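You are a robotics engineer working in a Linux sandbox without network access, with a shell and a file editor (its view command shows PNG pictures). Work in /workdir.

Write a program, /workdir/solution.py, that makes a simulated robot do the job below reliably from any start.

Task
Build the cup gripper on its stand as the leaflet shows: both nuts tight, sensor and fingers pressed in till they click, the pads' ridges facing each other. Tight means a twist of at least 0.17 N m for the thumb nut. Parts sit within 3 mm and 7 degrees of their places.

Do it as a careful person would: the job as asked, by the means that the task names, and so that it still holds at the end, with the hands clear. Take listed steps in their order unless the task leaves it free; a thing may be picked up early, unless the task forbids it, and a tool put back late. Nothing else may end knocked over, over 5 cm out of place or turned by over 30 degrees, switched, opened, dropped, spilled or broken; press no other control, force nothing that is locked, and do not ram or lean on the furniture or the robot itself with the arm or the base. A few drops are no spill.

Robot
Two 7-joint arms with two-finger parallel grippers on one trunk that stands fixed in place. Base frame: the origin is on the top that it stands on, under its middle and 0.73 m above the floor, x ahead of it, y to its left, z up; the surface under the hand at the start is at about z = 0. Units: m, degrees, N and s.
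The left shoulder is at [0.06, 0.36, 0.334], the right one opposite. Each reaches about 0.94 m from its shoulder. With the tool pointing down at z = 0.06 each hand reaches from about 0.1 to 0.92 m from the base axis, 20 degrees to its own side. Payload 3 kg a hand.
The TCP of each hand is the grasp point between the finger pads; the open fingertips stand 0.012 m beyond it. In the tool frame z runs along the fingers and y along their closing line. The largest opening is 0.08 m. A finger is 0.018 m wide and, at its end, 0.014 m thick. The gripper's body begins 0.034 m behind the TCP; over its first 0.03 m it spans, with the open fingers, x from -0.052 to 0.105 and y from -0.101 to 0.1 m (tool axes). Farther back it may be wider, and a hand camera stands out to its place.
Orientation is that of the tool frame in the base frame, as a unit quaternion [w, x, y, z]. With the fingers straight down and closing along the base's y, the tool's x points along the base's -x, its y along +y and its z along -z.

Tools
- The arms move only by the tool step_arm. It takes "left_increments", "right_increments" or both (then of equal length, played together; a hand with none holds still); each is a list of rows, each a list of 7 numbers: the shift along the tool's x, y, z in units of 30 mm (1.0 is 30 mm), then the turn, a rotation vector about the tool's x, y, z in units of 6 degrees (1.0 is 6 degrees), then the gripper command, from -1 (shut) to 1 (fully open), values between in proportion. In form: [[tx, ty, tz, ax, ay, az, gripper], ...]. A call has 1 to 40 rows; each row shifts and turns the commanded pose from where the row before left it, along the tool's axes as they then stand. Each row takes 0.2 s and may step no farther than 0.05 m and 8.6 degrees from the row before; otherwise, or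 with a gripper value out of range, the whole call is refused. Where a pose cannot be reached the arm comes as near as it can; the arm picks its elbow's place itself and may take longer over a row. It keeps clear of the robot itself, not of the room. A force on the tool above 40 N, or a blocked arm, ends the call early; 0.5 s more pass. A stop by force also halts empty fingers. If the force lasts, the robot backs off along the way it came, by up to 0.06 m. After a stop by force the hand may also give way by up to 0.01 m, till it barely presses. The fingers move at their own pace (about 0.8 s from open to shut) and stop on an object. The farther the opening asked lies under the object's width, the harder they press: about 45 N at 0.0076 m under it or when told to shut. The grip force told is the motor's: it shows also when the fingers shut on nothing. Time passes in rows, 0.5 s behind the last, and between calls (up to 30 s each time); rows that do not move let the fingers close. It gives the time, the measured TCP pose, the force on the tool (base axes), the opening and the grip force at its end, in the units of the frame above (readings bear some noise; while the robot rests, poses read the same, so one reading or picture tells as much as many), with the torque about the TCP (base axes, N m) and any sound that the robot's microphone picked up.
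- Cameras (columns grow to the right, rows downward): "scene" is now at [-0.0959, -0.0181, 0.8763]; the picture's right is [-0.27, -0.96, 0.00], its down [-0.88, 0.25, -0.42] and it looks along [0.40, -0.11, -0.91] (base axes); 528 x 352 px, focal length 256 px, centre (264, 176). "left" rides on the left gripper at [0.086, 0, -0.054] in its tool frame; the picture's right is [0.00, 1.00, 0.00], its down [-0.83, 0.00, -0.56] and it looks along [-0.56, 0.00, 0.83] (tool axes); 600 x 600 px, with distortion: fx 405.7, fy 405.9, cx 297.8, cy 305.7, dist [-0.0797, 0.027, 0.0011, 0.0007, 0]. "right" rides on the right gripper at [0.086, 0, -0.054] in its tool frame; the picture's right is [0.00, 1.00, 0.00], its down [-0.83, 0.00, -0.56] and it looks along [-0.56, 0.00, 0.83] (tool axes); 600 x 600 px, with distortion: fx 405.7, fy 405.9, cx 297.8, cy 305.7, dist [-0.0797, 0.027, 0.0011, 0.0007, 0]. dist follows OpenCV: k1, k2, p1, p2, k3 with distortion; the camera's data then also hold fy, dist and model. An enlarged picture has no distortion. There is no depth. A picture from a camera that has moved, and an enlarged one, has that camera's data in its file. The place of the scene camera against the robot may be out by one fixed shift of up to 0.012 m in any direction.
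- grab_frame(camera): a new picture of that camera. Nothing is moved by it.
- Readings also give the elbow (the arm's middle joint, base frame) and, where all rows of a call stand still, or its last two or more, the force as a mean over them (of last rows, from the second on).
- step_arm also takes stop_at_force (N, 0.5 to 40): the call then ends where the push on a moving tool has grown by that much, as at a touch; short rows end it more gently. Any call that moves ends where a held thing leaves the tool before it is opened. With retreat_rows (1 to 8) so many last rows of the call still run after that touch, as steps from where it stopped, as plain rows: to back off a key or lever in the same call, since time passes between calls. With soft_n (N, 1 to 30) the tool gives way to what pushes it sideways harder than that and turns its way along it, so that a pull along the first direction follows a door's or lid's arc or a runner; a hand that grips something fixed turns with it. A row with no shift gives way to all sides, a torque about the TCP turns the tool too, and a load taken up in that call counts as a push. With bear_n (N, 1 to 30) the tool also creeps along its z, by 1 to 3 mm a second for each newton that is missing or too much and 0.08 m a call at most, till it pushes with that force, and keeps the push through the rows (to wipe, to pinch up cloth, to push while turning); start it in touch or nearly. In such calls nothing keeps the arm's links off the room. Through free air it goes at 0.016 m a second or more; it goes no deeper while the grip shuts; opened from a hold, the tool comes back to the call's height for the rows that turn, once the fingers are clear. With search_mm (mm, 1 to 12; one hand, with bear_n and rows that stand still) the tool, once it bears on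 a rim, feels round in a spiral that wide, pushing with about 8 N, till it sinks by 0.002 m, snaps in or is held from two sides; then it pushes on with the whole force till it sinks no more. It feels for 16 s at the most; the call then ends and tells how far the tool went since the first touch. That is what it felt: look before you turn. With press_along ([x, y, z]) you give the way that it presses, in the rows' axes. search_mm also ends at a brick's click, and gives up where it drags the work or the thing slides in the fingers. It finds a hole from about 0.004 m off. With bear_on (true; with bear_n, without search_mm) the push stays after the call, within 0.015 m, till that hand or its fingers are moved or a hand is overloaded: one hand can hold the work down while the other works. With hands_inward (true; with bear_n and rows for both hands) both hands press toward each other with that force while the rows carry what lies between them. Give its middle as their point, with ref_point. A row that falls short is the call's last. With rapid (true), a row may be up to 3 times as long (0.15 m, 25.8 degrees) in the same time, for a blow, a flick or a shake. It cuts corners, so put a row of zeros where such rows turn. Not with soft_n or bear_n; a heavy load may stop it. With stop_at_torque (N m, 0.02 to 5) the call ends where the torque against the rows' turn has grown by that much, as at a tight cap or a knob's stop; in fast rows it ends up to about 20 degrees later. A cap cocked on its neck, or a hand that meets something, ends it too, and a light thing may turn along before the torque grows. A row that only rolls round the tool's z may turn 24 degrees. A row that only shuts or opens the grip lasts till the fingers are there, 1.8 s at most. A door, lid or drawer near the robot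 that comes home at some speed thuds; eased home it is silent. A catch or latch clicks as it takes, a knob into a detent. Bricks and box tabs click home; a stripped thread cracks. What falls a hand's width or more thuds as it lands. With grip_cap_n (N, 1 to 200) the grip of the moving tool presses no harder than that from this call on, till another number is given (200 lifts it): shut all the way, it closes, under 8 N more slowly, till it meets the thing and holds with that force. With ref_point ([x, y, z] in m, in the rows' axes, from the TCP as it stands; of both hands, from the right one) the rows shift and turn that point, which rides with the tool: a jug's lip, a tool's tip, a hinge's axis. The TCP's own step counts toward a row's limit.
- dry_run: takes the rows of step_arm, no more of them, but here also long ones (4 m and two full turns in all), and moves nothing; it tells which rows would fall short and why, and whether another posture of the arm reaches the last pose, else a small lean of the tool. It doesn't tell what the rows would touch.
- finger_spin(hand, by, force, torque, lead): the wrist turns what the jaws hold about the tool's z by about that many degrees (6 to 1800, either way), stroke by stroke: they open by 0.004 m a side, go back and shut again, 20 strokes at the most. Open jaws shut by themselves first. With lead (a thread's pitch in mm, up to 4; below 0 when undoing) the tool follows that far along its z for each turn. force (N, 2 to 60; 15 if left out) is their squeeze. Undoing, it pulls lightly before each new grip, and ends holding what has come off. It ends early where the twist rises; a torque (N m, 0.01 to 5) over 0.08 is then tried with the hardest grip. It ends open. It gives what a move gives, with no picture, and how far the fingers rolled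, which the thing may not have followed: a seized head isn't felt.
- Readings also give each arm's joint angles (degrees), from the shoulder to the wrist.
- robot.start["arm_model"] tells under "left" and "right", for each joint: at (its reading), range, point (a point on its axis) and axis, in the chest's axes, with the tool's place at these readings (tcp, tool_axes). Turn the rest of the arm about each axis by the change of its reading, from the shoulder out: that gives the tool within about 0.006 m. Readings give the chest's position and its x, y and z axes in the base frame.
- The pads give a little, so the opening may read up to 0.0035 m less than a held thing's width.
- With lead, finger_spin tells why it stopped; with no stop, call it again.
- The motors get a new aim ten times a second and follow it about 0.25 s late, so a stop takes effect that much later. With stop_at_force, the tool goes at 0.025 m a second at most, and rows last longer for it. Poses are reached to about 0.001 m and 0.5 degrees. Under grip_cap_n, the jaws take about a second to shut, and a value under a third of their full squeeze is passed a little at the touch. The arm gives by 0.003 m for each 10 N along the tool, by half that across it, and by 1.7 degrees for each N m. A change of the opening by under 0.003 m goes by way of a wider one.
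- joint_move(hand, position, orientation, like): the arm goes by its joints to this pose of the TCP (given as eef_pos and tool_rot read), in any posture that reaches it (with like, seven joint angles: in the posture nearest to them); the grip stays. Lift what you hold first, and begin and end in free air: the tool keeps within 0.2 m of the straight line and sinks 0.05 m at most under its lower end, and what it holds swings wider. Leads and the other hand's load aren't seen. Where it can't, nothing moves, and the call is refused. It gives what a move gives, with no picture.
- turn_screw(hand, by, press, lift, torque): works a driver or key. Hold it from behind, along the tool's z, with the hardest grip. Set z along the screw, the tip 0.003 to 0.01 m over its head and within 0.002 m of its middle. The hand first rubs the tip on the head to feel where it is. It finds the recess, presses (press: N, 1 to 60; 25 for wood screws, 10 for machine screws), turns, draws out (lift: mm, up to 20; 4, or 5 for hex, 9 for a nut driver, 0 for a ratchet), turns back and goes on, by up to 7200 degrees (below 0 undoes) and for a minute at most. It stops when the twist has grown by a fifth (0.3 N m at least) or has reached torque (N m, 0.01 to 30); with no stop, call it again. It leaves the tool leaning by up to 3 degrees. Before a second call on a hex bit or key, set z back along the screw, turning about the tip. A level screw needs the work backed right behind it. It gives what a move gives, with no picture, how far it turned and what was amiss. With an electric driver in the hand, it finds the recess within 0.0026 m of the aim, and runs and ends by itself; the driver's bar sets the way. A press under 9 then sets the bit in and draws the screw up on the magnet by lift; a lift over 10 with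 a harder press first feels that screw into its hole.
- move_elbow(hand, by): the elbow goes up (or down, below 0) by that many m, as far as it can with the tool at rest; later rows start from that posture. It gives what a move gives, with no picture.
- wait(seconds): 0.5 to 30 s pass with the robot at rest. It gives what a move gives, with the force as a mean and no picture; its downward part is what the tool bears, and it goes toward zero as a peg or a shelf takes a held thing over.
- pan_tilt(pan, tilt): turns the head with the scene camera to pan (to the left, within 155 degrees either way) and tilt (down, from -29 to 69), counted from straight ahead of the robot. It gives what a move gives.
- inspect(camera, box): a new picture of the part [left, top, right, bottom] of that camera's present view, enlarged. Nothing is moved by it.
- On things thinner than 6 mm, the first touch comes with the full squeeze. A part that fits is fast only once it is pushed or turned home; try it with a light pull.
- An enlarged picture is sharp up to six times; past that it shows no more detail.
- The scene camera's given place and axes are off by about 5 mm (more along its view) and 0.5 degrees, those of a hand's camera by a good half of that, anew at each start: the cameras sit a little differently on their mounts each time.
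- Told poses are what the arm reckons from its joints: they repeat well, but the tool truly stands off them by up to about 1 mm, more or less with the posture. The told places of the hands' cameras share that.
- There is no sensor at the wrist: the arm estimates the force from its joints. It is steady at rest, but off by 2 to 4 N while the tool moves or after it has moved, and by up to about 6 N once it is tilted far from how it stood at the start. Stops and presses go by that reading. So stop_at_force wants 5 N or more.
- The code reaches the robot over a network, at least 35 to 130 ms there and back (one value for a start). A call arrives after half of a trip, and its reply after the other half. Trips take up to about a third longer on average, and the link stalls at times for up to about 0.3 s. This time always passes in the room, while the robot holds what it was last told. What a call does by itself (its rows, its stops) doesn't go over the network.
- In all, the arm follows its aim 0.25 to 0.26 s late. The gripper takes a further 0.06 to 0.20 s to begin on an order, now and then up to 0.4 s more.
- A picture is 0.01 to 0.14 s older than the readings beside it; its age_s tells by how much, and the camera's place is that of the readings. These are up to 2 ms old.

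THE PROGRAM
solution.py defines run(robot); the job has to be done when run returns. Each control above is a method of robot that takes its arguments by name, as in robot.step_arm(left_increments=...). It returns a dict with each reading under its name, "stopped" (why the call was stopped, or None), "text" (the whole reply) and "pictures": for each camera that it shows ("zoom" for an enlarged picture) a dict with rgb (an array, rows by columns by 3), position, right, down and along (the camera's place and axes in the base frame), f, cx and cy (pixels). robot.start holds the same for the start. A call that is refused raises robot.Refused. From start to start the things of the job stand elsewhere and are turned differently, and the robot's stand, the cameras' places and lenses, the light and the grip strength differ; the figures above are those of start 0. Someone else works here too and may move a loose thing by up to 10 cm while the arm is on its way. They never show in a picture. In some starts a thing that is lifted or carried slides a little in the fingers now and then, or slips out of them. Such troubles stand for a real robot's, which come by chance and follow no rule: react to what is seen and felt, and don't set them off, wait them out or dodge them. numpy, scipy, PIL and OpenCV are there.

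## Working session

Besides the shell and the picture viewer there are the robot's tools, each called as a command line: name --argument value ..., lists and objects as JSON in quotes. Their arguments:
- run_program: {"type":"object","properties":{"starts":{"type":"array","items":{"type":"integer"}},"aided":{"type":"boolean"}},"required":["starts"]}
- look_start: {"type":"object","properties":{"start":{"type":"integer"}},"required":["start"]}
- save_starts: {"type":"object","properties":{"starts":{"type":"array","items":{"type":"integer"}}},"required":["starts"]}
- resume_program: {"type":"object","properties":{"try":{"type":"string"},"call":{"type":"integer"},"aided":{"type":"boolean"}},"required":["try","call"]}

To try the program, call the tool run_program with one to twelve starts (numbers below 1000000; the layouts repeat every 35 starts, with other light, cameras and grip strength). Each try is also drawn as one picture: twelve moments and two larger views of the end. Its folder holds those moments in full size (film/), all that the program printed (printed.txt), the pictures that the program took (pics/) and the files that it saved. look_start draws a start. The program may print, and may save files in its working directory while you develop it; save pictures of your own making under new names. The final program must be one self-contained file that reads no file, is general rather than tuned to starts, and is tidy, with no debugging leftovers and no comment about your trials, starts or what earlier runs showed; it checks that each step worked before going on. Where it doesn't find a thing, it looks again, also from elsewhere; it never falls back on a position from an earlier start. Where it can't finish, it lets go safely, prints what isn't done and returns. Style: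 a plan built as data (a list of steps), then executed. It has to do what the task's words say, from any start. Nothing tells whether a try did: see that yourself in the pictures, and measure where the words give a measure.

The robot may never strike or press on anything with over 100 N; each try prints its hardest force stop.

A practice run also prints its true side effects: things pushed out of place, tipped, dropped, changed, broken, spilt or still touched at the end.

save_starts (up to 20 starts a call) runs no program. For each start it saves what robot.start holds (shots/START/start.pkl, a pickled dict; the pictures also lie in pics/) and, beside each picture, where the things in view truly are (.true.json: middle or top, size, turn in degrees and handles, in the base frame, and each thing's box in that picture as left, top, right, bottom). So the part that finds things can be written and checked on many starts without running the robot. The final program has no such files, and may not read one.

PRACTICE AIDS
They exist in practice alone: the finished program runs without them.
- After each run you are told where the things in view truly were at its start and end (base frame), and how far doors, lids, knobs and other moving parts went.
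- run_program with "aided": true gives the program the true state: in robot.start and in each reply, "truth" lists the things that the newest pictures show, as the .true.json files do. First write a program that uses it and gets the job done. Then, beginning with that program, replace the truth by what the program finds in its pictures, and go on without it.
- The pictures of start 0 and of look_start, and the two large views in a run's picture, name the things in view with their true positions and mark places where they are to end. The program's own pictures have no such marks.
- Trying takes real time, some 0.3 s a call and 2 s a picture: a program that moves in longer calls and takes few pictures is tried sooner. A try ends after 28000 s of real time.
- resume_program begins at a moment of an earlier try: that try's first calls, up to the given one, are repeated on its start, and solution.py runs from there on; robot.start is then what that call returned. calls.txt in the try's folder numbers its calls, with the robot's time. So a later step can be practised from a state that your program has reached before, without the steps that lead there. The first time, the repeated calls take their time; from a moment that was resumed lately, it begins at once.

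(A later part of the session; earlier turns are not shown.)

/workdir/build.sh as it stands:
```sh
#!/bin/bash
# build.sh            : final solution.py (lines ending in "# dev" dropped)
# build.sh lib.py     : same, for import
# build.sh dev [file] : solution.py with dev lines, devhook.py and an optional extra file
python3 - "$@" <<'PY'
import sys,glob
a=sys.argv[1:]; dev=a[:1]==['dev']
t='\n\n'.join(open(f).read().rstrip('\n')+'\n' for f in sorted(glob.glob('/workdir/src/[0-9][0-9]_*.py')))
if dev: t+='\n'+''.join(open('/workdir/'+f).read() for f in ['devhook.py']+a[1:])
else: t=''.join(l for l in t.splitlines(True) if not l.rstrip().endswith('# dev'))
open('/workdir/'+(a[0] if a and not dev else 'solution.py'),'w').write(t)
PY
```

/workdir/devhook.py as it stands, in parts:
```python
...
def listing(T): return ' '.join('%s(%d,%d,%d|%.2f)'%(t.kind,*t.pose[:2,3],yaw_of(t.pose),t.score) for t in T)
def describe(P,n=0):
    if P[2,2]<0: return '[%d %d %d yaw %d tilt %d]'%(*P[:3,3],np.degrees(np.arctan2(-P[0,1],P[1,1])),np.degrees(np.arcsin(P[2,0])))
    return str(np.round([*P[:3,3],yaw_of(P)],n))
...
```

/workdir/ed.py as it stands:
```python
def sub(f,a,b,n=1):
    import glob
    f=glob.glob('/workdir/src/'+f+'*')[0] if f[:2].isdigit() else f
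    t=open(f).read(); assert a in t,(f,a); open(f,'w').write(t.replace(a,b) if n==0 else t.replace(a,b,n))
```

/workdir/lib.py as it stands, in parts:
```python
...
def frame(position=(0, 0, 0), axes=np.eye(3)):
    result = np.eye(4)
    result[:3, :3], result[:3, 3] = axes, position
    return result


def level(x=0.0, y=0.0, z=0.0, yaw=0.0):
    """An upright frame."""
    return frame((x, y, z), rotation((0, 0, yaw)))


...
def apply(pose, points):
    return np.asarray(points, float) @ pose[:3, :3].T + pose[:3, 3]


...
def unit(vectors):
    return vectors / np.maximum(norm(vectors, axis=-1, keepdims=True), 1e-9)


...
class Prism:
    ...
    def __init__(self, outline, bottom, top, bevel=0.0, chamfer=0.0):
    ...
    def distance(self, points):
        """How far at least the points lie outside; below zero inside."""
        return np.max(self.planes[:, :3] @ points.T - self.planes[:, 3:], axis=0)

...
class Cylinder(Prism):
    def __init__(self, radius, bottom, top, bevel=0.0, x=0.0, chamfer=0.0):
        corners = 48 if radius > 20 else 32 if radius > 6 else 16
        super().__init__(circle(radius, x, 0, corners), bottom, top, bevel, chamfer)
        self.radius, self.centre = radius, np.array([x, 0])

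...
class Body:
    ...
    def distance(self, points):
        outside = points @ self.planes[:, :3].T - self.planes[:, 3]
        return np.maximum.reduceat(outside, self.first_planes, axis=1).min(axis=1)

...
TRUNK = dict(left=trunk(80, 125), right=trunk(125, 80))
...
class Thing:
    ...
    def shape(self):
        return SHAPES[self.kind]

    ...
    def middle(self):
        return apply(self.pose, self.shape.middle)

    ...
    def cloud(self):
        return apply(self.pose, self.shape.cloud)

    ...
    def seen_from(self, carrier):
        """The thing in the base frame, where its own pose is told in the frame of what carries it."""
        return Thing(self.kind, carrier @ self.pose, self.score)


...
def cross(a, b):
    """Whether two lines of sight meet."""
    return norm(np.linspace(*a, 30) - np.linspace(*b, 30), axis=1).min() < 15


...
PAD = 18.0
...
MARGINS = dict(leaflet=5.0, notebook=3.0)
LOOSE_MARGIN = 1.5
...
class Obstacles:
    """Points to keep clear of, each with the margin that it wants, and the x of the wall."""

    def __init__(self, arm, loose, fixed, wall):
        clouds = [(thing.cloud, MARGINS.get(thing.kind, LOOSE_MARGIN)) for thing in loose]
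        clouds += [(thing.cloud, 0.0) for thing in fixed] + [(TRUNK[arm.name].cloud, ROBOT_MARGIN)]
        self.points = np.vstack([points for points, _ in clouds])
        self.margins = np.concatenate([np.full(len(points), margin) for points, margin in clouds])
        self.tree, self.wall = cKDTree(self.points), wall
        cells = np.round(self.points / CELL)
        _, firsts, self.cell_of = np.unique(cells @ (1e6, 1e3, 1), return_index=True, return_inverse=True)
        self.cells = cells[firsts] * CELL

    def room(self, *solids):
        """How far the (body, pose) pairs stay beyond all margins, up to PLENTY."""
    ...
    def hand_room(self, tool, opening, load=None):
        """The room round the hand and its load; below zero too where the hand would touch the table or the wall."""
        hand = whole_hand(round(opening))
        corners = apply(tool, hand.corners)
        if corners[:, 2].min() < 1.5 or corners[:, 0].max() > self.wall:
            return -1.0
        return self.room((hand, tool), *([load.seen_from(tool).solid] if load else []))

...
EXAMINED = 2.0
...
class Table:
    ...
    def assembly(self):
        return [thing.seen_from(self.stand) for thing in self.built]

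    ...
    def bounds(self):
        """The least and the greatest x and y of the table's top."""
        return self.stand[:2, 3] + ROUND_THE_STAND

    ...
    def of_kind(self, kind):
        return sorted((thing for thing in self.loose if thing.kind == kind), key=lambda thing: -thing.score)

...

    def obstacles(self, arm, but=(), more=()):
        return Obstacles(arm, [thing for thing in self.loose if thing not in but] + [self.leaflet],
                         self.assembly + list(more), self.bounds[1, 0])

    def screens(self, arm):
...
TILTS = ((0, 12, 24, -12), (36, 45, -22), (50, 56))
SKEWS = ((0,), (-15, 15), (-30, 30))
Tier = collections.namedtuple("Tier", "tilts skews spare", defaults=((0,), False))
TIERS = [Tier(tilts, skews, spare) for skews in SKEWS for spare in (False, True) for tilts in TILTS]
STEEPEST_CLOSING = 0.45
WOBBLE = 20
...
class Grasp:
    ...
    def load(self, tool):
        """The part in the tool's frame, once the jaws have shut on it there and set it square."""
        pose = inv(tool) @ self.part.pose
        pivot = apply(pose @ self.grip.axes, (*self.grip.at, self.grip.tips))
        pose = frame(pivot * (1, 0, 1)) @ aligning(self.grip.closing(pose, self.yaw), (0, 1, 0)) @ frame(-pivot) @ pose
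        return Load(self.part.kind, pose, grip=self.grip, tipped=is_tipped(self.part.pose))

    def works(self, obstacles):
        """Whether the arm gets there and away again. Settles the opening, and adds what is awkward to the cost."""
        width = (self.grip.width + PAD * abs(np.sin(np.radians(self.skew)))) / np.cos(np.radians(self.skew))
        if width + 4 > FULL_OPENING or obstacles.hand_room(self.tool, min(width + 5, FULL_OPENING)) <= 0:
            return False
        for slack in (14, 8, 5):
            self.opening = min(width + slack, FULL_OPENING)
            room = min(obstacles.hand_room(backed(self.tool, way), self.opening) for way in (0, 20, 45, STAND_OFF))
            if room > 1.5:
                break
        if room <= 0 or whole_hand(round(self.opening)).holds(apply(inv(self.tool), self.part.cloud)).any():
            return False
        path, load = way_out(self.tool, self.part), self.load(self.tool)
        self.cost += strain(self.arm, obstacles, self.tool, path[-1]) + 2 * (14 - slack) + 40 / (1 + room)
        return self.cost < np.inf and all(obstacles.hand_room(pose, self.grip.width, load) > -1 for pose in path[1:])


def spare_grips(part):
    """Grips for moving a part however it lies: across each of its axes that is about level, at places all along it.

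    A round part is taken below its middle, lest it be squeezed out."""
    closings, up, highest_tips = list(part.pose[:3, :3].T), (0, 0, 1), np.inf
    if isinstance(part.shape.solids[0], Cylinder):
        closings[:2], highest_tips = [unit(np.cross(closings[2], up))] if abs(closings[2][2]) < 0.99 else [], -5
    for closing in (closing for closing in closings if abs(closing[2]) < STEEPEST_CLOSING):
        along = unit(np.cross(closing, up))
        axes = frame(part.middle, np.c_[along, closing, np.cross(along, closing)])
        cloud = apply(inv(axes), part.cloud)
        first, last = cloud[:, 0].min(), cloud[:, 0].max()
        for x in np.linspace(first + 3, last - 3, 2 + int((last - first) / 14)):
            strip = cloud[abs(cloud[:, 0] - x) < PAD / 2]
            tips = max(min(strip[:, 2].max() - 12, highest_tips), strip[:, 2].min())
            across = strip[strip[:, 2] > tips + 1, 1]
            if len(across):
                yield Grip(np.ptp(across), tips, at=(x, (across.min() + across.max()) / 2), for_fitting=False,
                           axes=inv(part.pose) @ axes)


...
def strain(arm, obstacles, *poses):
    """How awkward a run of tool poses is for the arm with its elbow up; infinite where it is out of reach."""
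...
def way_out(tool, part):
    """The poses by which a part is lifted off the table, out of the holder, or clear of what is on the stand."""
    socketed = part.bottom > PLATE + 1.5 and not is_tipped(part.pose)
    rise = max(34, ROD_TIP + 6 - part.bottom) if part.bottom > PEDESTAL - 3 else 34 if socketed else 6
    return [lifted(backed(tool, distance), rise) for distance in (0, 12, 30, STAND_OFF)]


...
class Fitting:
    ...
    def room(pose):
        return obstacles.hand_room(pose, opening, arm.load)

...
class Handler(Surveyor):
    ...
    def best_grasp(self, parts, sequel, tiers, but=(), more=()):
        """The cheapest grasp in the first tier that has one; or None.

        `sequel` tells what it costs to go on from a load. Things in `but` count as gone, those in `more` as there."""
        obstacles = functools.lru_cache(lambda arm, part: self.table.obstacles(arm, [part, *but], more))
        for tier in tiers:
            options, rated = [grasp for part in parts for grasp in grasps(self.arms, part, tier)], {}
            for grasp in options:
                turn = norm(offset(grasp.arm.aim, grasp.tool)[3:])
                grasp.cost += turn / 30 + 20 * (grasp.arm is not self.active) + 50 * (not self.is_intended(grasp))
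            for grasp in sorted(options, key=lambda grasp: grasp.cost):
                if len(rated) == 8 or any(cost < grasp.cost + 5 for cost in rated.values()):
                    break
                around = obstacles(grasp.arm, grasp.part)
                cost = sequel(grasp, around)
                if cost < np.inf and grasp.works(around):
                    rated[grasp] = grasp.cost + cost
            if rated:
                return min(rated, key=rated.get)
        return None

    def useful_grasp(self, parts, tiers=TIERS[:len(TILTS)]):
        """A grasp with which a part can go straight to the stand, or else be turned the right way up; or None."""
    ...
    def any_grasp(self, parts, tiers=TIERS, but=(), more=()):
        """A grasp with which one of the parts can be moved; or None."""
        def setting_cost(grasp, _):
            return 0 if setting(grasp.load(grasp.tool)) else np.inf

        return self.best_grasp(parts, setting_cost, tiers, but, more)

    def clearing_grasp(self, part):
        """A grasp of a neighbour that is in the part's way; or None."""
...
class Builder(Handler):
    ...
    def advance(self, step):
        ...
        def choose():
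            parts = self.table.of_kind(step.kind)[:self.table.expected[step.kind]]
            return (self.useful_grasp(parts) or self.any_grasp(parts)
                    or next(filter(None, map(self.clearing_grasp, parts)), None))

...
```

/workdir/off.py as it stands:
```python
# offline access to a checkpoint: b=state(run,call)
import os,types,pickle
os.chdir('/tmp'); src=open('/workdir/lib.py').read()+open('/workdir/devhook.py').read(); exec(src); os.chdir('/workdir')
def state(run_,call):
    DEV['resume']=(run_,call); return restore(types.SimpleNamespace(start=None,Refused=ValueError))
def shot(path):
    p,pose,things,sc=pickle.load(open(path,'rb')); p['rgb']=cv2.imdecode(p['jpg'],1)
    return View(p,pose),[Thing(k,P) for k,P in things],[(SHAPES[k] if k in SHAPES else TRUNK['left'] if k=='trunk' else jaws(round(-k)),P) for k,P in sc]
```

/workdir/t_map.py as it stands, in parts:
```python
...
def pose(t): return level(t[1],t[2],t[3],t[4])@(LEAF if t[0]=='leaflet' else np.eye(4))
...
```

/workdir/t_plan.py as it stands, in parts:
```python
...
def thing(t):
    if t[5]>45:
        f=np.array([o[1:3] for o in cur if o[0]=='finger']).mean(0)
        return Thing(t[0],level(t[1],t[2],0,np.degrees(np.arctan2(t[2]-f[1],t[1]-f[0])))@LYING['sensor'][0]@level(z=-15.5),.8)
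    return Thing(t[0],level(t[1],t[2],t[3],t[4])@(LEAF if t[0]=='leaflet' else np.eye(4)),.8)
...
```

View /tmp/m.png

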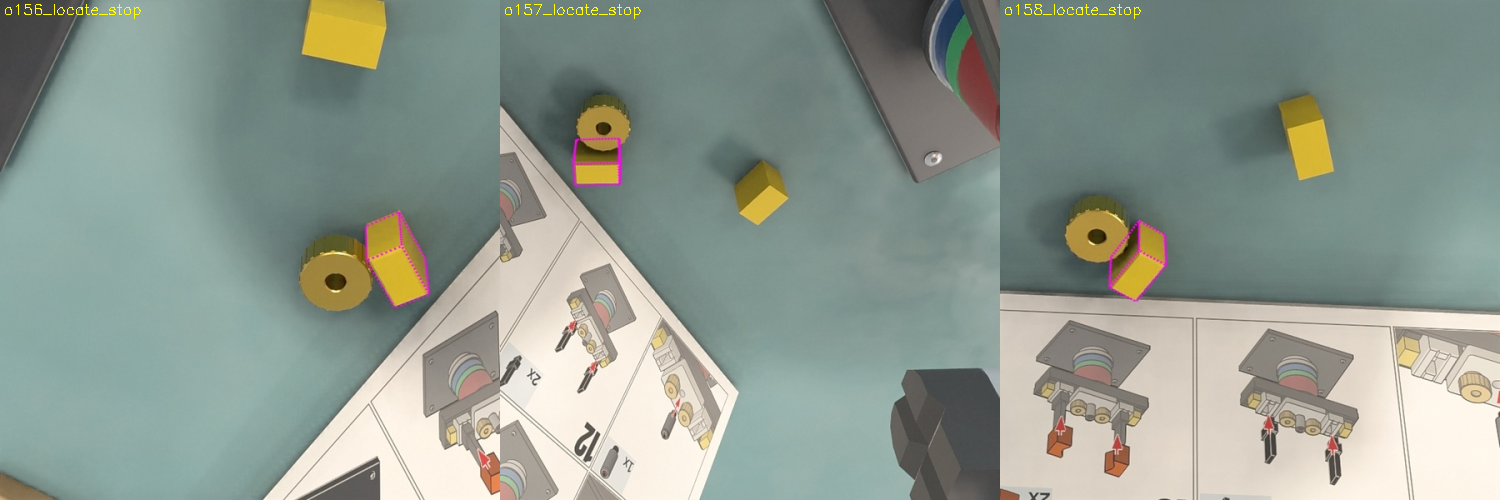

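```bash
cd /workdir && export OMP_NUM_THREADS=1 && cat > t408.py <<'E'
from off import *
import time
b=state('035_start408',659)
t=b.table
print(listing(t.loose))
b=state('035_start408',722)
t=b.table
p=Thing('stop',level(535,123,0,59),EXAMINED); t.loose.append(p)
nut=[n for n in t.of_kind('nut') if n.pose[0,3]>400][0]
for name,f in [('useful',lambda:b.useful_grasp([p])),('any',lambda:b.any_grasp([p])),('any but nut',lambda:b.any_grasp([p],but=[nut])),('nut',lambda:b.any_grasp([nut])),('nut but stop',lambda:b.any_grasp([nut],but=[p])),('clear',lambda:b.clearing_grasp(p))]:
    t0=time.time(); g=f(); print(name, g and (g.arm.name,g.part.kind,describe(g.tool),g.skew,g.opening,round(g.cost)), round(time.time()-t0,1))
E
python t408.py 2>&1 | cut -c1-600 | head -30; cat src/40*
```

```text
stop(535,123,59|2.00) cover(372,493,-141|0.76) sensor(304,49,0|0.57) holder(472,-137,83|0.48) finger(479,-75,84|0.61) pad(319,-205,86|0.63) pad(469,-298,-36|0.63) notebook(658,619,101|0.31) nut(521,107,0|0.60) finger(465,-199,83|0.46) nut(184,98,0|0.45) stop(350,-60,-71|0.60)
useful None 0.5
any None 3.3
any but nut ('right', 'stop', '[527 127 25 yaw 149 tilt 35]', 0, np.float64(26.000000000000057), 146) 0.5
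nut None 0.9
nut but stop ('left', 'nut', '[521 109 18 yaw 0 tilt -12]', 0, np.float64(36.0), 96) 0.4
clear None 1.2
# -------------------------------------------------------------------- arms

POINTING_DOWN = np.diag([-1.0, 1.0, -1.0, 1.0])
FULL_OPENING = 80.0
FINGERTIP = 12.0
PAD = 18.0
RELEASE = 5.0
ROW_UNITS = (30, 30, 30, 6, 6, 6)
MOST_ROWS = 40
JOINT_MARGINS = (6, 6, 6, 3, 6, 6, 8)


class Setback(Exception):
    """Something did not go as planned. `stray` is a part that may no longer be where it was thought to be."""

    def __init__(self, text, stray=None):
        super().__init__(text)
        self.stray = stray


class NoWay(Setback):
    """A hand cannot get to a pose or a part. It has not set out."""


def hand_pose(x, y, z, yaw, tilt=0.0):
    """The tool pointing down. Its camera looks along `yaw`, and more steeply with `tilt`."""
    return level(x, y, z, yaw) @ POINTING_DOWN @ twist((0, 0, 0, 0, tilt, 0))


@functools.lru_cache
def jaws(opening):
    """The fingers and the palm, in the tool's frame."""
    return Body([box(half_x, half_y, top, tip, y=side * (opening / 2 + half_y)) for side in (-1, 1)
                 for half_x, half_y, top, tip in ((9, 7.25, -6, FINGERTIP), (11, 10.5, -34, -6))]
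                + [box(21, 103, -100, -34)])


@functools.lru_cache
def whole_hand(opening):
    """The jaws with the box behind them, the camera and the wrist."""
    return Body(jaws(opening).solids + [box(17, 21, -80, -33, x=-37), box(44, 24, -100, -40, x=65),
                                        Prism(circle(75, corners=12), -300, -100)])


def backed(tool, distance):
    """The tool's pose, drawn back along its fingers."""
    return tool @ level(z=-distance)


def line(start, goal, stride=40.0):
    """Poses along a straight line, without the start."""
    step = offset(start, goal)
    count = int(np.ceil(max(norm(step[:3]) / stride, norm(step[3:]) / 7.5, 1e-6)))
    return [start @ twist(step * (i + 1) / count) for i in range(count)]


def camera_frame(picture):
    axes = np.c_[picture["right"], picture["down"], picture["along"]]
    return frame(1000 * np.asarray(picture["position"]), Rotation.from_matrix(axes).as_matrix())


class Chain:
    """The joints of one arm."""

    def __init__(self, model, chest):
        self.rest, self.range = np.array(model["at"]), np.array(model["range"])
        self.points = 1000 * (np.array(model["point"]) + chest)
        self.axes = unit(np.array(model["axis"]))
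        self.tool = frame(1000 * (np.array(model["tcp"]) + chest), np.array(model["tool_axes"]).T)
        self.base = self.points[0, :2]

    def forward(self, joints):
        """The tool's frame, and a point and the direction of each joint's axis."""
        turn, shift, points, axes = np.eye(3), np.zeros(3), [], []
        for point, axis, angle in zip(self.points, self.axes, joints - self.rest):
            points.append(turn @ point + shift)
            axes.append(turn @ axis)
            turn = turn @ rotation(axis * angle)
            shift = points[-1] - turn @ point
        return frame(shift, turn) @ self.tool, np.array(points), np.array(axes)

    def links(self, joints):
        """Roomy (body, pose) pairs round the upper arm, the forearm and the hand."""
        tool, points, _ = self.forward(joints)
        pairs = []
        for a, b, radius in ((points[1], points[3], 115), (points[3], points[5], 100), (points[5], points[6], 75)):
            link = Body([Prism(circle(radius, corners=8), -80, norm(b - a) + 80)])
            pairs.append((link, frame(a) @ aligning((0, 0, 1), b - a)))
        return pairs + [(whole_hand(FULL_OPENING), tool)]

    @staticmethod
    def untwisted(joints):
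        """The same posture, told without half a turn in both the first and the third joint."""
        return np.r_[wrap(joints[:3] * (1, -1, 1) + (180, 0, 180)), joints[3:]] if abs(joints[2]) > 90 else joints

    def bearing(self, pose):
        x, y = pose[:2, 3] - self.base
        return np.degrees(np.arctan2(y, x))

    def solve(self, pose, like=None):
        """Joint angles for the pose: like the given ones, or else with the elbow as upright as can be. Or None."""
        if like is not None:
            return self.converge(pose, like, 0)
        sense, bearing, middle = np.sign(self.axes[0, 2]), self.bearing(pose), self.range[6].mean()
        roll = -sense * wrap(np.degrees(np.arctan2(-pose[0, 1], pose[1, 1])) - bearing)
        return self.converge(pose, np.array([sense * bearing, 10, 0, 135, 0, 35, middle + wrap(roll - middle)]), 6)

    def converge(self, pose, joints, upright_turns):
        low, high = (self.range + np.outer(JOINT_MARGINS, (1, -1))).T
        joints = np.clip(joints, low, high)
        for turn in range(30):
            tool, points, axes = self.forward(joints)
            error = np.r_[(pose[:3, 3] - tool[:3, 3]) / 300, cv2.Rodrigues(pose[:3, :3] @ tool[:3, :3].T)[0][:, 0]]
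            if turn >= upright_turns and norm(error) < 1e-3:
                return joints
            jacobian = np.r_[np.cross(axes, tool[:3, 3] - points).T / 300, axes.T]
            wish = np.eye(7)[2] * -0.5 * np.radians(joints[2]) * (turn < upright_turns)
            for _ in range(2):
                inverse = jacobian.T @ inv(jacobian @ jacobian.T + 1e-3 * np.eye(6))
                step = np.degrees(inverse @ error + wish - inverse @ jacobian @ wish)
                stuck = ((joints <= low) & (step < 0)) | ((joints >= high) & (step > 0))
                if not stuck.any():
                    break
                jacobian = jacobian * ~stuck
            joints = np.clip(joints + step * min(1.0, 20 / max(abs(step).max(), 1e-6)), low, high)
        return None


class Arm:
    """One arm with its gripper and camera. `aim` is the pose that it was last told to take.

    Each arm is a little off in its own way, so each keeps the pose at which it has found the `stand`.
    `shunned` holds the poses that it has lately failed to take."""

    def __init__(self, robot, name):
        self.robot, self.name = robot, name
        self.chain = Chain(robot.start["arm_model"][name], np.array(robot.start["chest position"]))
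        self.side = 1 if name == "left" else -1
        self.lens, self.clicked = robot.start["pictures"][name], False
        self.read(robot.start)
        self.aim, self.opening, self.load, self.still = self.pose, FULL_OPENING, None, True
        self.stand, self.shunned = None, []
        self.mount = inv(self.pose) @ camera_frame(self.lens)
        self.parking = level(*self.chain.base, 0, 60 * self.side) @ hand_pose(420, 0, 380, 0)

    def read(self, reply):
        w, x, y, z = reply[self.name + "_tool_rot"]
        self.pose = frame(1000 * np.array(reply[self.name + "_eef_pos"]), Rotation.from_quat([x, y, z, w]).as_matrix())
        self.width = 1000 * reply[self.name + "_width"]
        self.joints = np.array(reply[self.name + "_joint angles"])
        self.force = np.array(reply[self.name + "_contact_force"])
        self.clicked |= any(sound in str(reply.get("heard")) for sound in ("snap", "click"))
        self.text = reply["text"]  # dev
        self.reply = reply  # dev
        return reply

    def call(self, control, **arguments):
        try:
            reply = getattr(self.robot, control)(**arguments)
        except self.robot.Refused as refusal:
            raise Setback(f"the robot refused: {refusal}") from refusal
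        self.still = control == "wait"
        return self.read(reply)

    def rows(self, poses):
        grip = float(np.clip(2 * self.opening / FULL_OPENING - 1, -1, 1))
        steps = [offset(a, b) / ROW_UNITS for a, b in zip([self.aim] + poses, poses)]
        return {self.name + "_increments": [[*step.tolist(), grip] for step in steps]}

    def play(self, poses, **options):
        """Steps through the poses, one row each. Tells whether it got to the last one.

        Rows only add up, so `aim` is drawn toward where the hand arrives in free air, lest it drift."""
        for first in range(0, len(poses), MOST_ROWS):
            some = poses[first:first + MOST_ROWS]
            stopped = self.call("step_arm", **self.rows(some), **options)["stopped"]
            error = offset(some[-1], self.pose)
            if stopped or norm(error[:3]) > 12 or norm(error[3:]) > 5:
                trace("   stop", self.name, (stopped or self.text[:200])[:110], error)  # dev
                self.aim = self.pose
                return False
            moved, self.aim = norm(some[-1][:3, 3] - self.aim[:3, 3]), some[-1]
            trace("   # err", self.name, round(moved), self.pose[:3, 3] - self.aim[:3, 3], self.force)  # dev
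            if moved > 5 and norm(self.force) < 4.5:
                self.aim = frame(0.4 * (self.pose[:3, 3] - self.aim[:3, 3])) @ self.aim
        return True

    def bear_down(self, force, **options):
        """Presses straight down with that force, and eases off."""
        down = (-self.aim[2, :3]).tolist()
        self.call("step_arm", **self.rows([self.aim] * 8), bear_n=force, press_along=down, **options)
        trace("   bore", force, self.pose[:3, 3] - self.aim[:3, 3], self.force, self.text.split("time:")[0][:300])  # dev
        self.aim = self.pose

    def move(self, *goals, stride=40.0, **options):
        poses = [self.aim]
        for goal in goals:
            poses += line(poses[-1], goal, stride)
        return self.play(poses[1:], **options)

    def follow(self, path):
        """Moves along closely spaced poses in rows of full length."""
        kept = [self.aim]
        for pose, after in zip(path, path[1:]):
            if len(line(kept[-1], after)) > 1:
                kept.append(pose)
        return self.move(*kept[1:], path[-1])

    def can_follow(self, path):
        """Whether the robot finds that it can take the path without touching itself."""
        some = [path[int(i)] for i in np.linspace(0, len(path) - 1, min(len(path), MOST_ROWS))]
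        try:
            text = self.robot.dry_run(**self.rows(some))["text"]
        except self.robot.Refused:
            trace("   refused", sys.exc_info()[1])  # dev
            return False
        if "every row is in reach" not in text: trace("   dry", text[:400])  # dev
        return "every row is in reach" in text

    def settle(self, goal):
        """Goes to a pose nearby, and takes out some of the miss if friction leaves a large one."""
        if not self.move(goal, stride=10, stop_at_force=12):
            return False
        trace("   miss", self.pose[:3, 3] - goal[:3, 3])  # dev
        return abs(self.pose[2, 3] - goal[2, 3]) < 2 and (gap(self.pose, goal) < 0.6 or self.move(goal))

    def back_off(self):
        """Draws the open fingers back from what is between them, slowly at first."""
        self.move(backed(self.aim, 15), stride=4)
        self.move(backed(self.aim, 50), stride=20)

    def roll(self, centre, angle):
        """Moves the hand's axis onto that of `centre`, and rolls it to that angle from it."""
        now = yaw_of(inv(centre) @ self.aim)
        angles = np.linspace(now, angle, 1 + int(np.ceil(abs(angle - now) / 23)))
        return self.play([centre @ level(yaw=each) for each in angles])

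    def feels_twist(self, torque):
        """Turns what is between the jaws clockwise a little. Tells whether it took that twist."""
        stopped = self.call("finger_spin", hand=self.name, by=50, force=60, torque=torque, lead=THREAD_PITCH)["stopped"]
        self.aim, self.opening = self.pose, self.width
        trace("  spin", stopped, self.reply.get("fingers rolled"))  # dev
        return "rose to the torque" in str(stopped)

    def set_opening(self, opening, **options):
        self.opening = float(np.clip(opening, 0, FULL_OPENING))
        return self.play([self.aim], **options)

    def jump(self, pose):
        """Goes through free air by the joints. Tells whether it got there."""
        joints = self.chain.solve(pose)
        if joints is None:
            return False
        x, y, z, w = Rotation.from_matrix(pose[:3, :3]).as_quat().tolist()
        try:
            self.call("joint_move", hand=self.name, position=(pose[:3, 3] / 1000).tolist(),
                      orientation=[w, x, y, z], like=joints.tolist())
        except Setback:
            return False
        arrived = norm(offset(pose, self.pose)) < 4
        self.aim = pose if arrived else self.pose
        return arrived

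    def straighten(self):
        """Raises the elbow again, which sags aside on long ways. The tool stays where it is."""
        for _ in range(3):
            if abs(self.joints[2]) > 30:
                self.call("move_elbow", hand=self.name, by=0.3)
        if abs(self.joints[2]) > 60 and self.aim[2, 3] > 300 and not self.load:
            self.jump(self.aim)
        trace("   # joints", self.name, self.joints)  # dev

    def break_out(self):
        """Feels its way up and toward its own base, and from there takes its parking pose by the joints."""
        self.move(lifted(self.aim, max(210 - self.aim[2, 3], 0)), stop_at_force=15)
        handy = (*self.chain.base + 480 * unit(self.aim[:2, 3] - self.chain.base), 380)
        self.move(frame(handy, self.aim[:3, :3]), stop_at_force=15)
        if self.pose[2, 3] > 330:
            self.jump(self.parking)

    def vantage(self, point, turn, tilt, distance):
        """The tool's pose from which the camera looks at the point, turned that far from the arm's own bearing."""
        tool = hand_pose(0, 0, 0, self.chain.bearing(frame(point)) + turn, tilt)
        return frame(point - apply(tool @ self.mount, (0, 0, distance))) @ tool

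    def picture(self, corners):
        """An enlarged picture of that part of the hand camera's view, taken at rest."""
        if not self.still:
            self.call("wait", seconds=0.5)
        reply = self.robot.inspect(camera=self.name, box=[int(round(corner)) for corner in corners])
        return View(reply["pictures"]["zoom"], self.pose @ self.mount)

    def look(self, points, margin=6.0):
        """An enlarged picture that holds the points."""
        local = apply(inv(self.pose @ self.mount), points)
        flat = local[:, :2] / np.maximum(local[:, 2:], 20)
        squared = np.minimum(np.sum(flat ** 2, axis=1, keepdims=True), 1.5)
        bent = flat * (1 + self.lens["dist"][0] * squared + self.lens["dist"][1] * squared ** 2)
        pixels = self.lens["f"] * bent + (self.lens["cx"], self.lens["cy"])
        size = self.lens["rgb"].shape[0]
        low, high = np.clip(pixels.min(axis=0), 0, size), np.clip(pixels.max(axis=0), 0, size)
        half = np.clip((high - low).max() / 2 + margin * self.lens["f"] / max(local[:, 2].mean(), 20), 50, size / 2)
        middle = np.clip((low + high) / 2, half, size - half)
        return self.picture(np.r_[middle - half, middle + half])

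    def still_holds(self):
        return bool(self.load) and self.opening == 0 and self.width > self.load.grip.width - 5

    def screens(self):
        """What of the hand and its load may hide things from its camera."""
        return [(jaws(round(self.width)), self.pose)] + ([self.load.seen_from(self.pose).solid] if self.load else [])
```

```bash
cd /workdir && cat t_mc.py; cat t_plan.py; cat ed.py
```

```text
# offline Monte Carlo of dropped parts: python3 t_mc.py first last
from t_plan import *
KINDS=[s.kind for s in PLAN if isinstance(s,Step) for _ in s.seats]
def case(seed):
    R=np.random.default_rng(seed); n=int(R.integers(35)); idx=seed%len(KINDS); kind=KINDS[idx]
    b=setup(n); T=b.table
    for k in KINDS[:idx]:
        st=T.steps[k]; b.verify(None,st,T.open_seats(st)[0])
        if T.of_kind(k): T.loose.remove(T.of_kind(k)[0])
    if not T.of_kind(kind): return None
    p=T.of_kind(kind)[0]; T.loose.remove(p); T.loose=[t for t in T.loose if t.kind!=kind]
    st=T.steps[kind]
    while len(T.open_seats(st))>1: b.verify(None,st,T.open_seats(st)[-1])
    T.expected[kind]=1
    mode=['origin','way','stand'][R.choice(3,p=(.4,.3,.3))]; rests=all_rests(kind); sh=SHAPES[kind]
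    for _ in range(300):
        c={'origin':p.middle[:2]+R.normal(0,25,2),'way':p.middle[:2]+(T.stand[:2,3]-p.middle[:2])*R.uniform(0,.8)+R.normal(0,40,2),'stand':T.stand[:2,3]+R.normal(0,75,2)}[mode]
        r=rests[R.integers(len(rests))]; r=level(yaw=R.uniform(0,360))@r; r=frame(np.r_[c-apply(r,sh.middle)[:2],0])@r
        loc=apply(inv(T.stand),[*c,0]); plate=abs(loc[0])<66 and abs(loc[1])<51
        t=Thing(kind,lifted(r,8.05*plate),EXAMINED)
        if all(o.shape.distance(apply(inv(o.pose),t.cloud)).min()>-.01 and sh.distance(apply(inv(t.pose),o.cloud)).min()>-.01 for o in T.loose+T.assembly+[T.leaflet]) and TRUNK['left'].distance(t.cloud).min()>0: break
    else: return None
    T.loose.append(t); b.active=min(b.arms,key=lambda a:norm(a.chain.base-c))
    return b,st,t,'%d L%d %s %s%s at(%d,%d) rel(%d,%d) up%s'%(seed,n,kind,mode,'+plate'*int(plate),*c,*loc[:2],np.round(t.pose[2,:3],1))
import signal
def late(*a): raise TimeoutError
signal.signal(signal.SIGALRM,late)
if __name__=='__main__':
  seeds=range(int(sys.argv[1]),int(sys.argv[2]),int(sys.argv[3])) if sys.argv[1]!='-' else map(int,sys.argv[2:])
  for seed in seeds:
    c=case(seed)
    if not c: continue
    signal.alarm(70); b,st,t,name=c; out.clear(); t0=time.time()
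    try: b.add_parts(st); res='ok  '
    except Setback as e: res='FAIL'; out.append(str(e))
    except TimeoutError: res='SLOW'
    print(res,name,'%ds'%(time.time()-t0),' | '.join(out),flush=True)
# offline walk through the plan on the true layouts: python3 t_plan.py 0 1 2 ...
import sys; from off import *
LAY=pickle.load(open('v/layouts.pkl','rb')); ST=pickle.load(open('v/stands.pkl','rb'))
LAY[0].append(('pad',73,-479,0,-19,0))
for k,v in (pickle.load(open('v/more.pkl','rb')) if os.path.exists('v/more.pkl') else {}).items(): LAY[k]+=v
LEAF=frame(axes=np.roll(np.eye(3),1,axis=0))
def thing(t):
    if t[5]>45:
        f=np.array([o[1:3] for o in cur if o[0]=='finger']).mean(0)
        return Thing(t[0],level(t[1],t[2],0,np.degrees(np.arctan2(t[2]-f[1],t[1]-f[0])))@LYING['sensor'][0]@level(z=-15.5),.8)
    return Thing(t[0],level(t[1],t[2],t[3],t[4])@(LEAF if t[0]=='leaflet' else np.eye(4)),.8)
out=[]
def jumpto(arm,p): arm.aim=arm.pose=p; j=arm.chain.solve(p); arm.joints=arm.joints if j is None else j
Arm.can_follow=lambda s,path: True
def follow(s,path): jumpto(s,path[-1]); return True
Arm.follow=follow
def break_out(s): out.append('BREAKOUT '+describe(s.aim)+str(s.joints)); jumpto(s,s.parking)
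Arm.break_out=break_out
class Sim(Builder):
    def look_round(s,arm): pass
    def check_load(s,arm,view=None): pass
    def take(s,g):
        tilt=np.degrees(np.arccos(min(1,-g.tool[2,2]))); s.last='%s(%d,%d)%s t%d s%d'%(g.part.kind,*g.part.pose[:2,3],g.arm.name[0],round(tilt),g.skew)
        if tilt>30: out.append(s.last)
        g.arm.load=g.load(g.tool); g.arm.opening=0; g.arm.width=g.grip.width; s.table.loose.remove(g.part); jumpto(g.arm,way_out(g.tool,g.part)[-1])
    def set_down(s,arm,tool,part):
        out.append('PUT %s->(%d,%d) z%.1f'%(s.last,*part.middle[:2],part.pose[2,2])); arm.load=None; return True
    def aim_at(s,arm,step,seat): s.go_beside(arm,step,seat); return s.table.stand@seat
    def lower(s,arm,step,seat,drop):
        if 'standing' in step.name: out.append('perched drop %.0f lean %d'%(drop,np.degrees(np.arccos(-(seat@inv(arm.load.pose))[2,2]))))
        jumpto(arm,backed(lifted(seat,drop)@inv(arm.load.pose),50)); return True
    def let_go(s,arm): arm.load=None
    def verify(s,arm,step,seat): s.table.add_built(step.kind,seat,seat)
    def attempt(s,name,action):
        try: action()
        except Setback as e:
            out.append('!%s: %s'%(name,e))
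            if 'no way to take' in str(e) or 'no place' in str(e): raise
def checkpoint(*a): pass
for st in PLAN:
    if isinstance(st,Step): object.__setattr__(st,'fasten',None)
rb=types.SimpleNamespace(start=pickle.load(open('shots/0/start.pkl','rb')))
def setup(n):
    global cur
    cur=LAY[n]; b=Sim(rb,[s for s in PLAN if isinstance(s,Step)]); T=b.table; T.stand=upright(ST[n])
    TH=[thing(t) for t in cur]; T.leaflet=next((t for t in TH if t.kind=='leaflet'),Thing('leaflet',level(680,T.stand[1,3],0,-90)@LEAF)); T.loose=[t for t in TH if t.kind!='leaflet']
    if not T.of_kind('holder'): f=T.of_kind('finger'); T.loose.append(Thing('holder',level(*(f[0].pose[:2,3]+f[1].pose[:2,3])/2,0,yaw_of(f[0].pose))))
    for a in b.arms: jumpto(a,a.parking)
    return b
if __name__=='__main__':
  for n in map(int,sys.argv[1:]):
    out.clear(); t0=time.time(); b=setup(n); T=b.table
    for step in PLAN[1:]:
        if isinstance(step,Step):
            while len(T.of_kind(step.kind))<len(T.open_seats(step)): b.verify(None,step,T.open_seats(step)[0])
        try: b.make_room() if 'room' in step.name else isinstance(step,Step) and b.add_parts(step)
        except Setback as e:
            out.append('FAIL '+step.name+' '+listing(T.of_kind(step.kind) if isinstance(step,Step) else []))
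            for a in b.arms: a.load=None
            if isinstance(step,Step):
                T.loose=[t for t in T.loose if t.kind!=step.kind]
                for seat in T.open_seats(step): b.verify(None,step,seat)
    print(n,'%ds'%(time.time()-t0),' | '.join(out),flush=True)
def sub(f,a,b,n=1):
    import glob
    f=glob.glob('/workdir/src/'+f+'*')[0] if f[:2].isdigit() else f
    t=open(f).read(); assert a in t,(f,a); open(f,'w').write(t.replace(a,b) if n==0 else t.replace(a,b,n))
```

```bash
cd /workdir && export OMP_NUM_THREADS=1 && python - <<'E'
from ed import sub
sub('t_mc.py',"    else: return None\n    T.loose.append(t)","""    else: return None
    if os.environ.get('TOUCH'):
        def free(t): return all(o.shape.distance(apply(inv(o.pose),t.cloud)).min()>-.01 and sh.distance(apply(inv(t.pose),o.cloud)).min()>-.01 for o in T.loose+T.assembly+[T.leaflet] if norm(o.middle-t.middle)<o.shape.radius+sh.radius+2) and TRUNK['left'].distance(t.cloud).min()>0
        targets=[o for o in T.loose if o.kind not in ('finger','notebook')]*2+[T.leaflet]*3+T.assembly[:1]*3
        for _ in range(50):
            o=targets[R.integers(len(targets))]; a=R.uniform(0,2*np.pi) if o is not T.leaflet else np.pi; d=np.array([np.cos(a),np.sin(a)])
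            goal=o.middle[:2]+(R.normal(0,4,2) if o.shape.radius<60 else (0,R.uniform(-150,150)) if o is T.leaflet else R.normal(0,25,2))
            c=goal+d*(min(o.shape.radius,110)+sh.radius+3); r=frame(np.r_[c-apply(r,sh.middle)[:2],0])@r; t=Thing(kind,r,EXAMINED)
            if not free(t) or c[0]<120 or abs(c[1])>620: continue
            for _ in range(250):
                u=Thing(kind,frame(np.r_[-d*.7,0])@t.pose,EXAMINED)
                if not free(u): break
                t=u
            mode='touch '+o.kind; plate=False; c=t.middle[:2]; loc=apply(inv(T.stand),[*c,0]); break
        else: return None
    T.loose.append(t)""")
E
(TOUCH=1 timeout 280 python t_mc.py 0 160 2 > /tmp/a0.txt 2>&1 &  TOUCH=1 timeout 280 python t_mc.py 1 160 2 > /tmp/a1.txt 2>&1; wait); cat /tmp/a0.txt /tmp/a1.txt | cut -c1-4 | sort | uniq -c; grep -hv '^ok' /tmp/a0.txt /tmp/a1.txt | cut -c1-170 | head -50
```

```text
     12 FAIL
    121 ok  
FAIL 30 L3 finger touch leaflet at(567,181) rel(80,-207) up[ 0.   1.  -0.1] 4s !fingers: no way to take the part was found | no way to take the part was found
FAIL 46 L17 sensor touch leaflet at(574,-98) rel(55,-212) up[-0.  0. -1.] 4s !cup sensor: no way to take the part was found | no way to take the part was found
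FAIL 72 L33 pinion touch leaflet at(574,103) rel(-46,-217) up[0. 0. 1.] 4s !pinion: no way to take the part was found | no way to take the part was found
FAIL 96 L28 nut touch stand at(405,130) rel(-1,-66) up[-0.7  0.1  0.7] 4s !thumb nuts: no way to take the part was found | no way to take the part was found
FAIL 112 L6 nut touch stand at(392,-35) rel(-81,-28) up[0. 0. 1.] 2s !thumb nuts: no way to take the part was found | no way to take the part was found
FAIL 116 L8 finger touch leaflet at(570,-32) rel(-79,-207) up[ 0.   1.  -0.1] 3s !fingers: no way to take the part was found | no way to take the part was found
FAIL 126 L10 stop touch leaflet at(584,-79) rel(-29,-225) up[0. 1. 0.] 2s !end stops: no way to take the part was found | no way to take the part was found
FAIL 7 L33 stop touch leaflet at(577,82) rel(-67,-219) up[0. 0. 1.] 5s !end stops: no way to take the part was found | no way to take the part was found
FAIL 21 L10 pinion touch leaflet at(584,68) rel(118,-226) up[0. 0. 1.] 5s !pinion: no way to take the part was found | no way to take the part was found
FAIL 55 L33 pinion touch holder at(375,-151) rel(-301,-17) up[0. 0. 1.] 5s !pinion: no way to take the part was found | no way to take the part was found
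FAIL 63 L15 sensor touch leaflet at(581,155) rel(3,-225) up[0. 0. 1.] 11s !cup sensor: no way to take the part was found | no way to take the part was found
FAIL 129 L19 nut touch leaflet at(588,232) rel(183,-224) up[-0.  0. -1.] 1s !thumb nuts: no way to take the part was found | no way to take the part was found
```

```bash
cd /workdir && export OMP_NUM_THREADS=1 && python - <<'E'
from ed import sub
sub('60',"""        path, load = way_out(self.tool, self.part), self.load(self.tool)
        self.cost += strain(self.arm, obstacles, self.tool, path[-1]) + 2 * (14 - slack) + 40 / (1 + room)
        return self.cost < np.inf and all(obstacles.hand_room(pose, self.grip.width, load) > -1 for pose in path[1:])
""","""        path, load = way_out(self.tool, self.part), self.load(self.tool)
        self.cost += strain(self.arm, obstacles, self.tool, path[-1]) + 2 * (14 - slack) + 40 / (1 + room)
        touching = min(obstacles.room(self.part.solid), 0) - 1
        return self.cost < np.inf and all(obstacles.hand_room(pose, self.grip.width) > -1
                                          and obstacles.room(load.seen_from(pose).solid) > touching for pose in path[1:])
""")
sub('60',"""    closings, up, highest_tips = list(part.pose[:3, :3].T), (0, 0, 1), np.inf
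    if isinstance(part.shape.solids[0], Cylinder):
        closings[:2], highest_tips = [unit(np.cross(closings[2], up))] if abs(closings[2][2]) < 0.99 else [], -5
""","""    closings, up, highest_tips, farthest = list(part.pose[:3, :3].T), (0, 0, 1), np.inf, np.inf
    if isinstance(part.shape.solids[0], Cylinder) and abs(closings[2][2]) < 0.99:
        closings[:2], highest_tips = [unit(np.cross(closings[2], up))], -5
    elif isinstance(part.shape.solids[0], Cylinder):
        closings, highest_tips, farthest = [level(yaw=yaw)[:3, 0] for yaw in range(0, 180, 30)], -5, PAD / 2 - 1
""")
sub('60',"""        first, last = cloud[:, 0].min(), cloud[:, 0].max()
""","""        first, last = max(cloud[:, 0].min(), -farthest), min(cloud[:, 0].max(), farthest)
""")
sub('60','''"tilts skews spare", defaults=((0,), False))
TIERS = [Tier(tilts, skews, spare) for skews in SKEWS for spare in (False, True) for tilts in TILTS]
''','''"tilts skews spare margins", defaults=((0,), False, True))
TIERS = [Tier(tilts, skews, spare) for skews in SKEWS for spare in (False, True) for tilts in TILTS]
GRAZING_TIERS = [tier._replace(margins=False) for tier in TIERS]
''')
sub('50','''    def __init__(self, arm, loose, fixed, wall):
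        clouds = [(thing.cloud, MARGINS.get(thing.kind, LOOSE_MARGIN)) for thing in loose]
''','''    def __init__(self, arm, loose, fixed, wall, margins):
        clouds = [(thing.cloud, margins * MARGINS.get(thing.kind, LOOSE_MARGIN)) for thing in loose]
''')
sub('55','''    def obstacles(self, arm, but=(), more=()):
        return Obstacles(arm, [thing for thing in self.loose if thing not in but] + [self.leaflet],
                         self.assembly + list(more), self.bounds[1, 0])
''','''    def obstacles(self, arm, but=(), more=(), margins=True):
        return Obstacles(arm, [thing for thing in self.loose if thing not in but] + [self.leaflet],
                         self.assembly + list(more), self.bounds[1, 0], margins)
''')
sub('72','''lambda arm, part: self.table.obstacles(arm, [part, *but], more))''','''lambda arm, part, margins: self.table.obstacles(arm, [part, *but], more, margins))''')
sub('72','''around = obstacles(grasp.arm, grasp.part)''','''around = obstacles(grasp.arm, grasp.part, tier.margins)''')
sub('75','''                    or next(filter(None, map(self.clearing_grasp, parts)), None))''','''                    or next(filter(None, map(self.clearing_grasp, parts)), None) or self.any_grasp(parts, GRAZING_TIERS))''')
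E
./build.sh lib.py; python t408.py | tail -6 | cut -c1-200; (TOUCH=1 timeout 280 python t_mc.py - 30 46 72 96 112 116 > /tmp/a0.txt 2>&1 &  TOUCH=1 timeout 280 python t_mc.py - 126 7 21 55 63 129 > /tmp/a1.txt 2>&1; wait); cat /tmp/a0.txt /tmp/a1.txt | cut -c1-220 | head -50
```

```text
useful None 0.3
any None 2.0
any but nut ('right', 'stop', '[527 127 25 yaw 149 tilt 35]', 0, np.float64(26.000000000000057), 146) 0.3
nut ('left', 'nut', '[516 108 16 yaw 14 tilt -12]', 15, np.float64(33.73796523134764), 158) 2.0
nut but stop ('left', 'nut', '[521 109 18 yaw 0 tilt -12]', 0, np.float64(36.0), 96) 0.2
clear ('left', 'nut', '[516 108 16 yaw 14 tilt -12]', 15, np.float64(33.73796523134764), 158) 2.3
ok   30 L3 finger touch leaflet at(567,181) rel(80,-207) up[ 0.   1.  -0.1] 7s PUT finger(568,146)r t22 s0->(350,-120) z-0.0 | finger(318,-103)r t45 s0
ok   46 L17 sensor touch leaflet at(574,-98) rel(55,-212) up[-0.  0. -1.] 22s PUT sensor(574,-98)l t22 s0->(350,60) z-0.0 | sensor(363,67)l t45 s0 | perched drop 5 lean 45
ok   72 L33 pinion touch leaflet at(574,103) rel(-46,-217) up[0. 0. 1.] 21s PUT pinion(574,103)r t22 s0->(530,30) z1.0
FAIL 96 L28 nut touch stand at(405,130) rel(-1,-66) up[-0.7  0.1  0.7] 6s !thumb nuts: no way to take the part was found | no way to take the part was found
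FAIL 112 L6 nut touch stand at(392,-35) rel(-81,-28) up[0. 0. 1.] 28s !thumb nuts: no way to take the part was found | no way to take the part was found
ok   116 L8 finger touch leaflet at(570,-32) rel(-79,-207) up[ 0.   1.  -0.1] 7s PUT finger(570,-68)r t22 s0->(530,-240) z0.0 | finger(565,-239)l t45 s0
ok   126 L10 stop touch leaflet at(584,-79) rel(-29,-225) up[0. 1. 0.] 6s stop(577,-71)r t50 s15 | PUT stop(577,-71)r t50 s15->(470,120) z1.0
ok   7 L33 stop touch leaflet at(577,82) rel(-67,-219) up[0. 0. 1.] 8s PUT stop(577,82)r t22 s0->(500,0) z1.0
ok   21 L10 pinion touch leaflet at(584,68) rel(118,-226) up[0. 0. 1.] 19s PUT pinion(584,68)l t22 s0->(500,120) z1.0
ok   55 L33 pinion touch holder at(375,-151) rel(-301,-17) up[0. 0. 1.] 8s PUT pinion(375,-151)l t22 s0->(290,-150) z1.0
ok   63 L15 sensor touch leaflet at(581,155) rel(3,-225) up[0. 0. 1.] 28s PUT sensor(581,155)r t22 s0->(500,300) z1.0
ok   129 L19 nut touch leaflet at(588,232) rel(183,-224) up[-0.  0. -1.] 4s nut(588,232)r t45 s0 | PUT nut(588,232)r t45 s0->(500,360) z0.0 | PUT nut(500,352)l t22 s0->(470,240) z1.0
```

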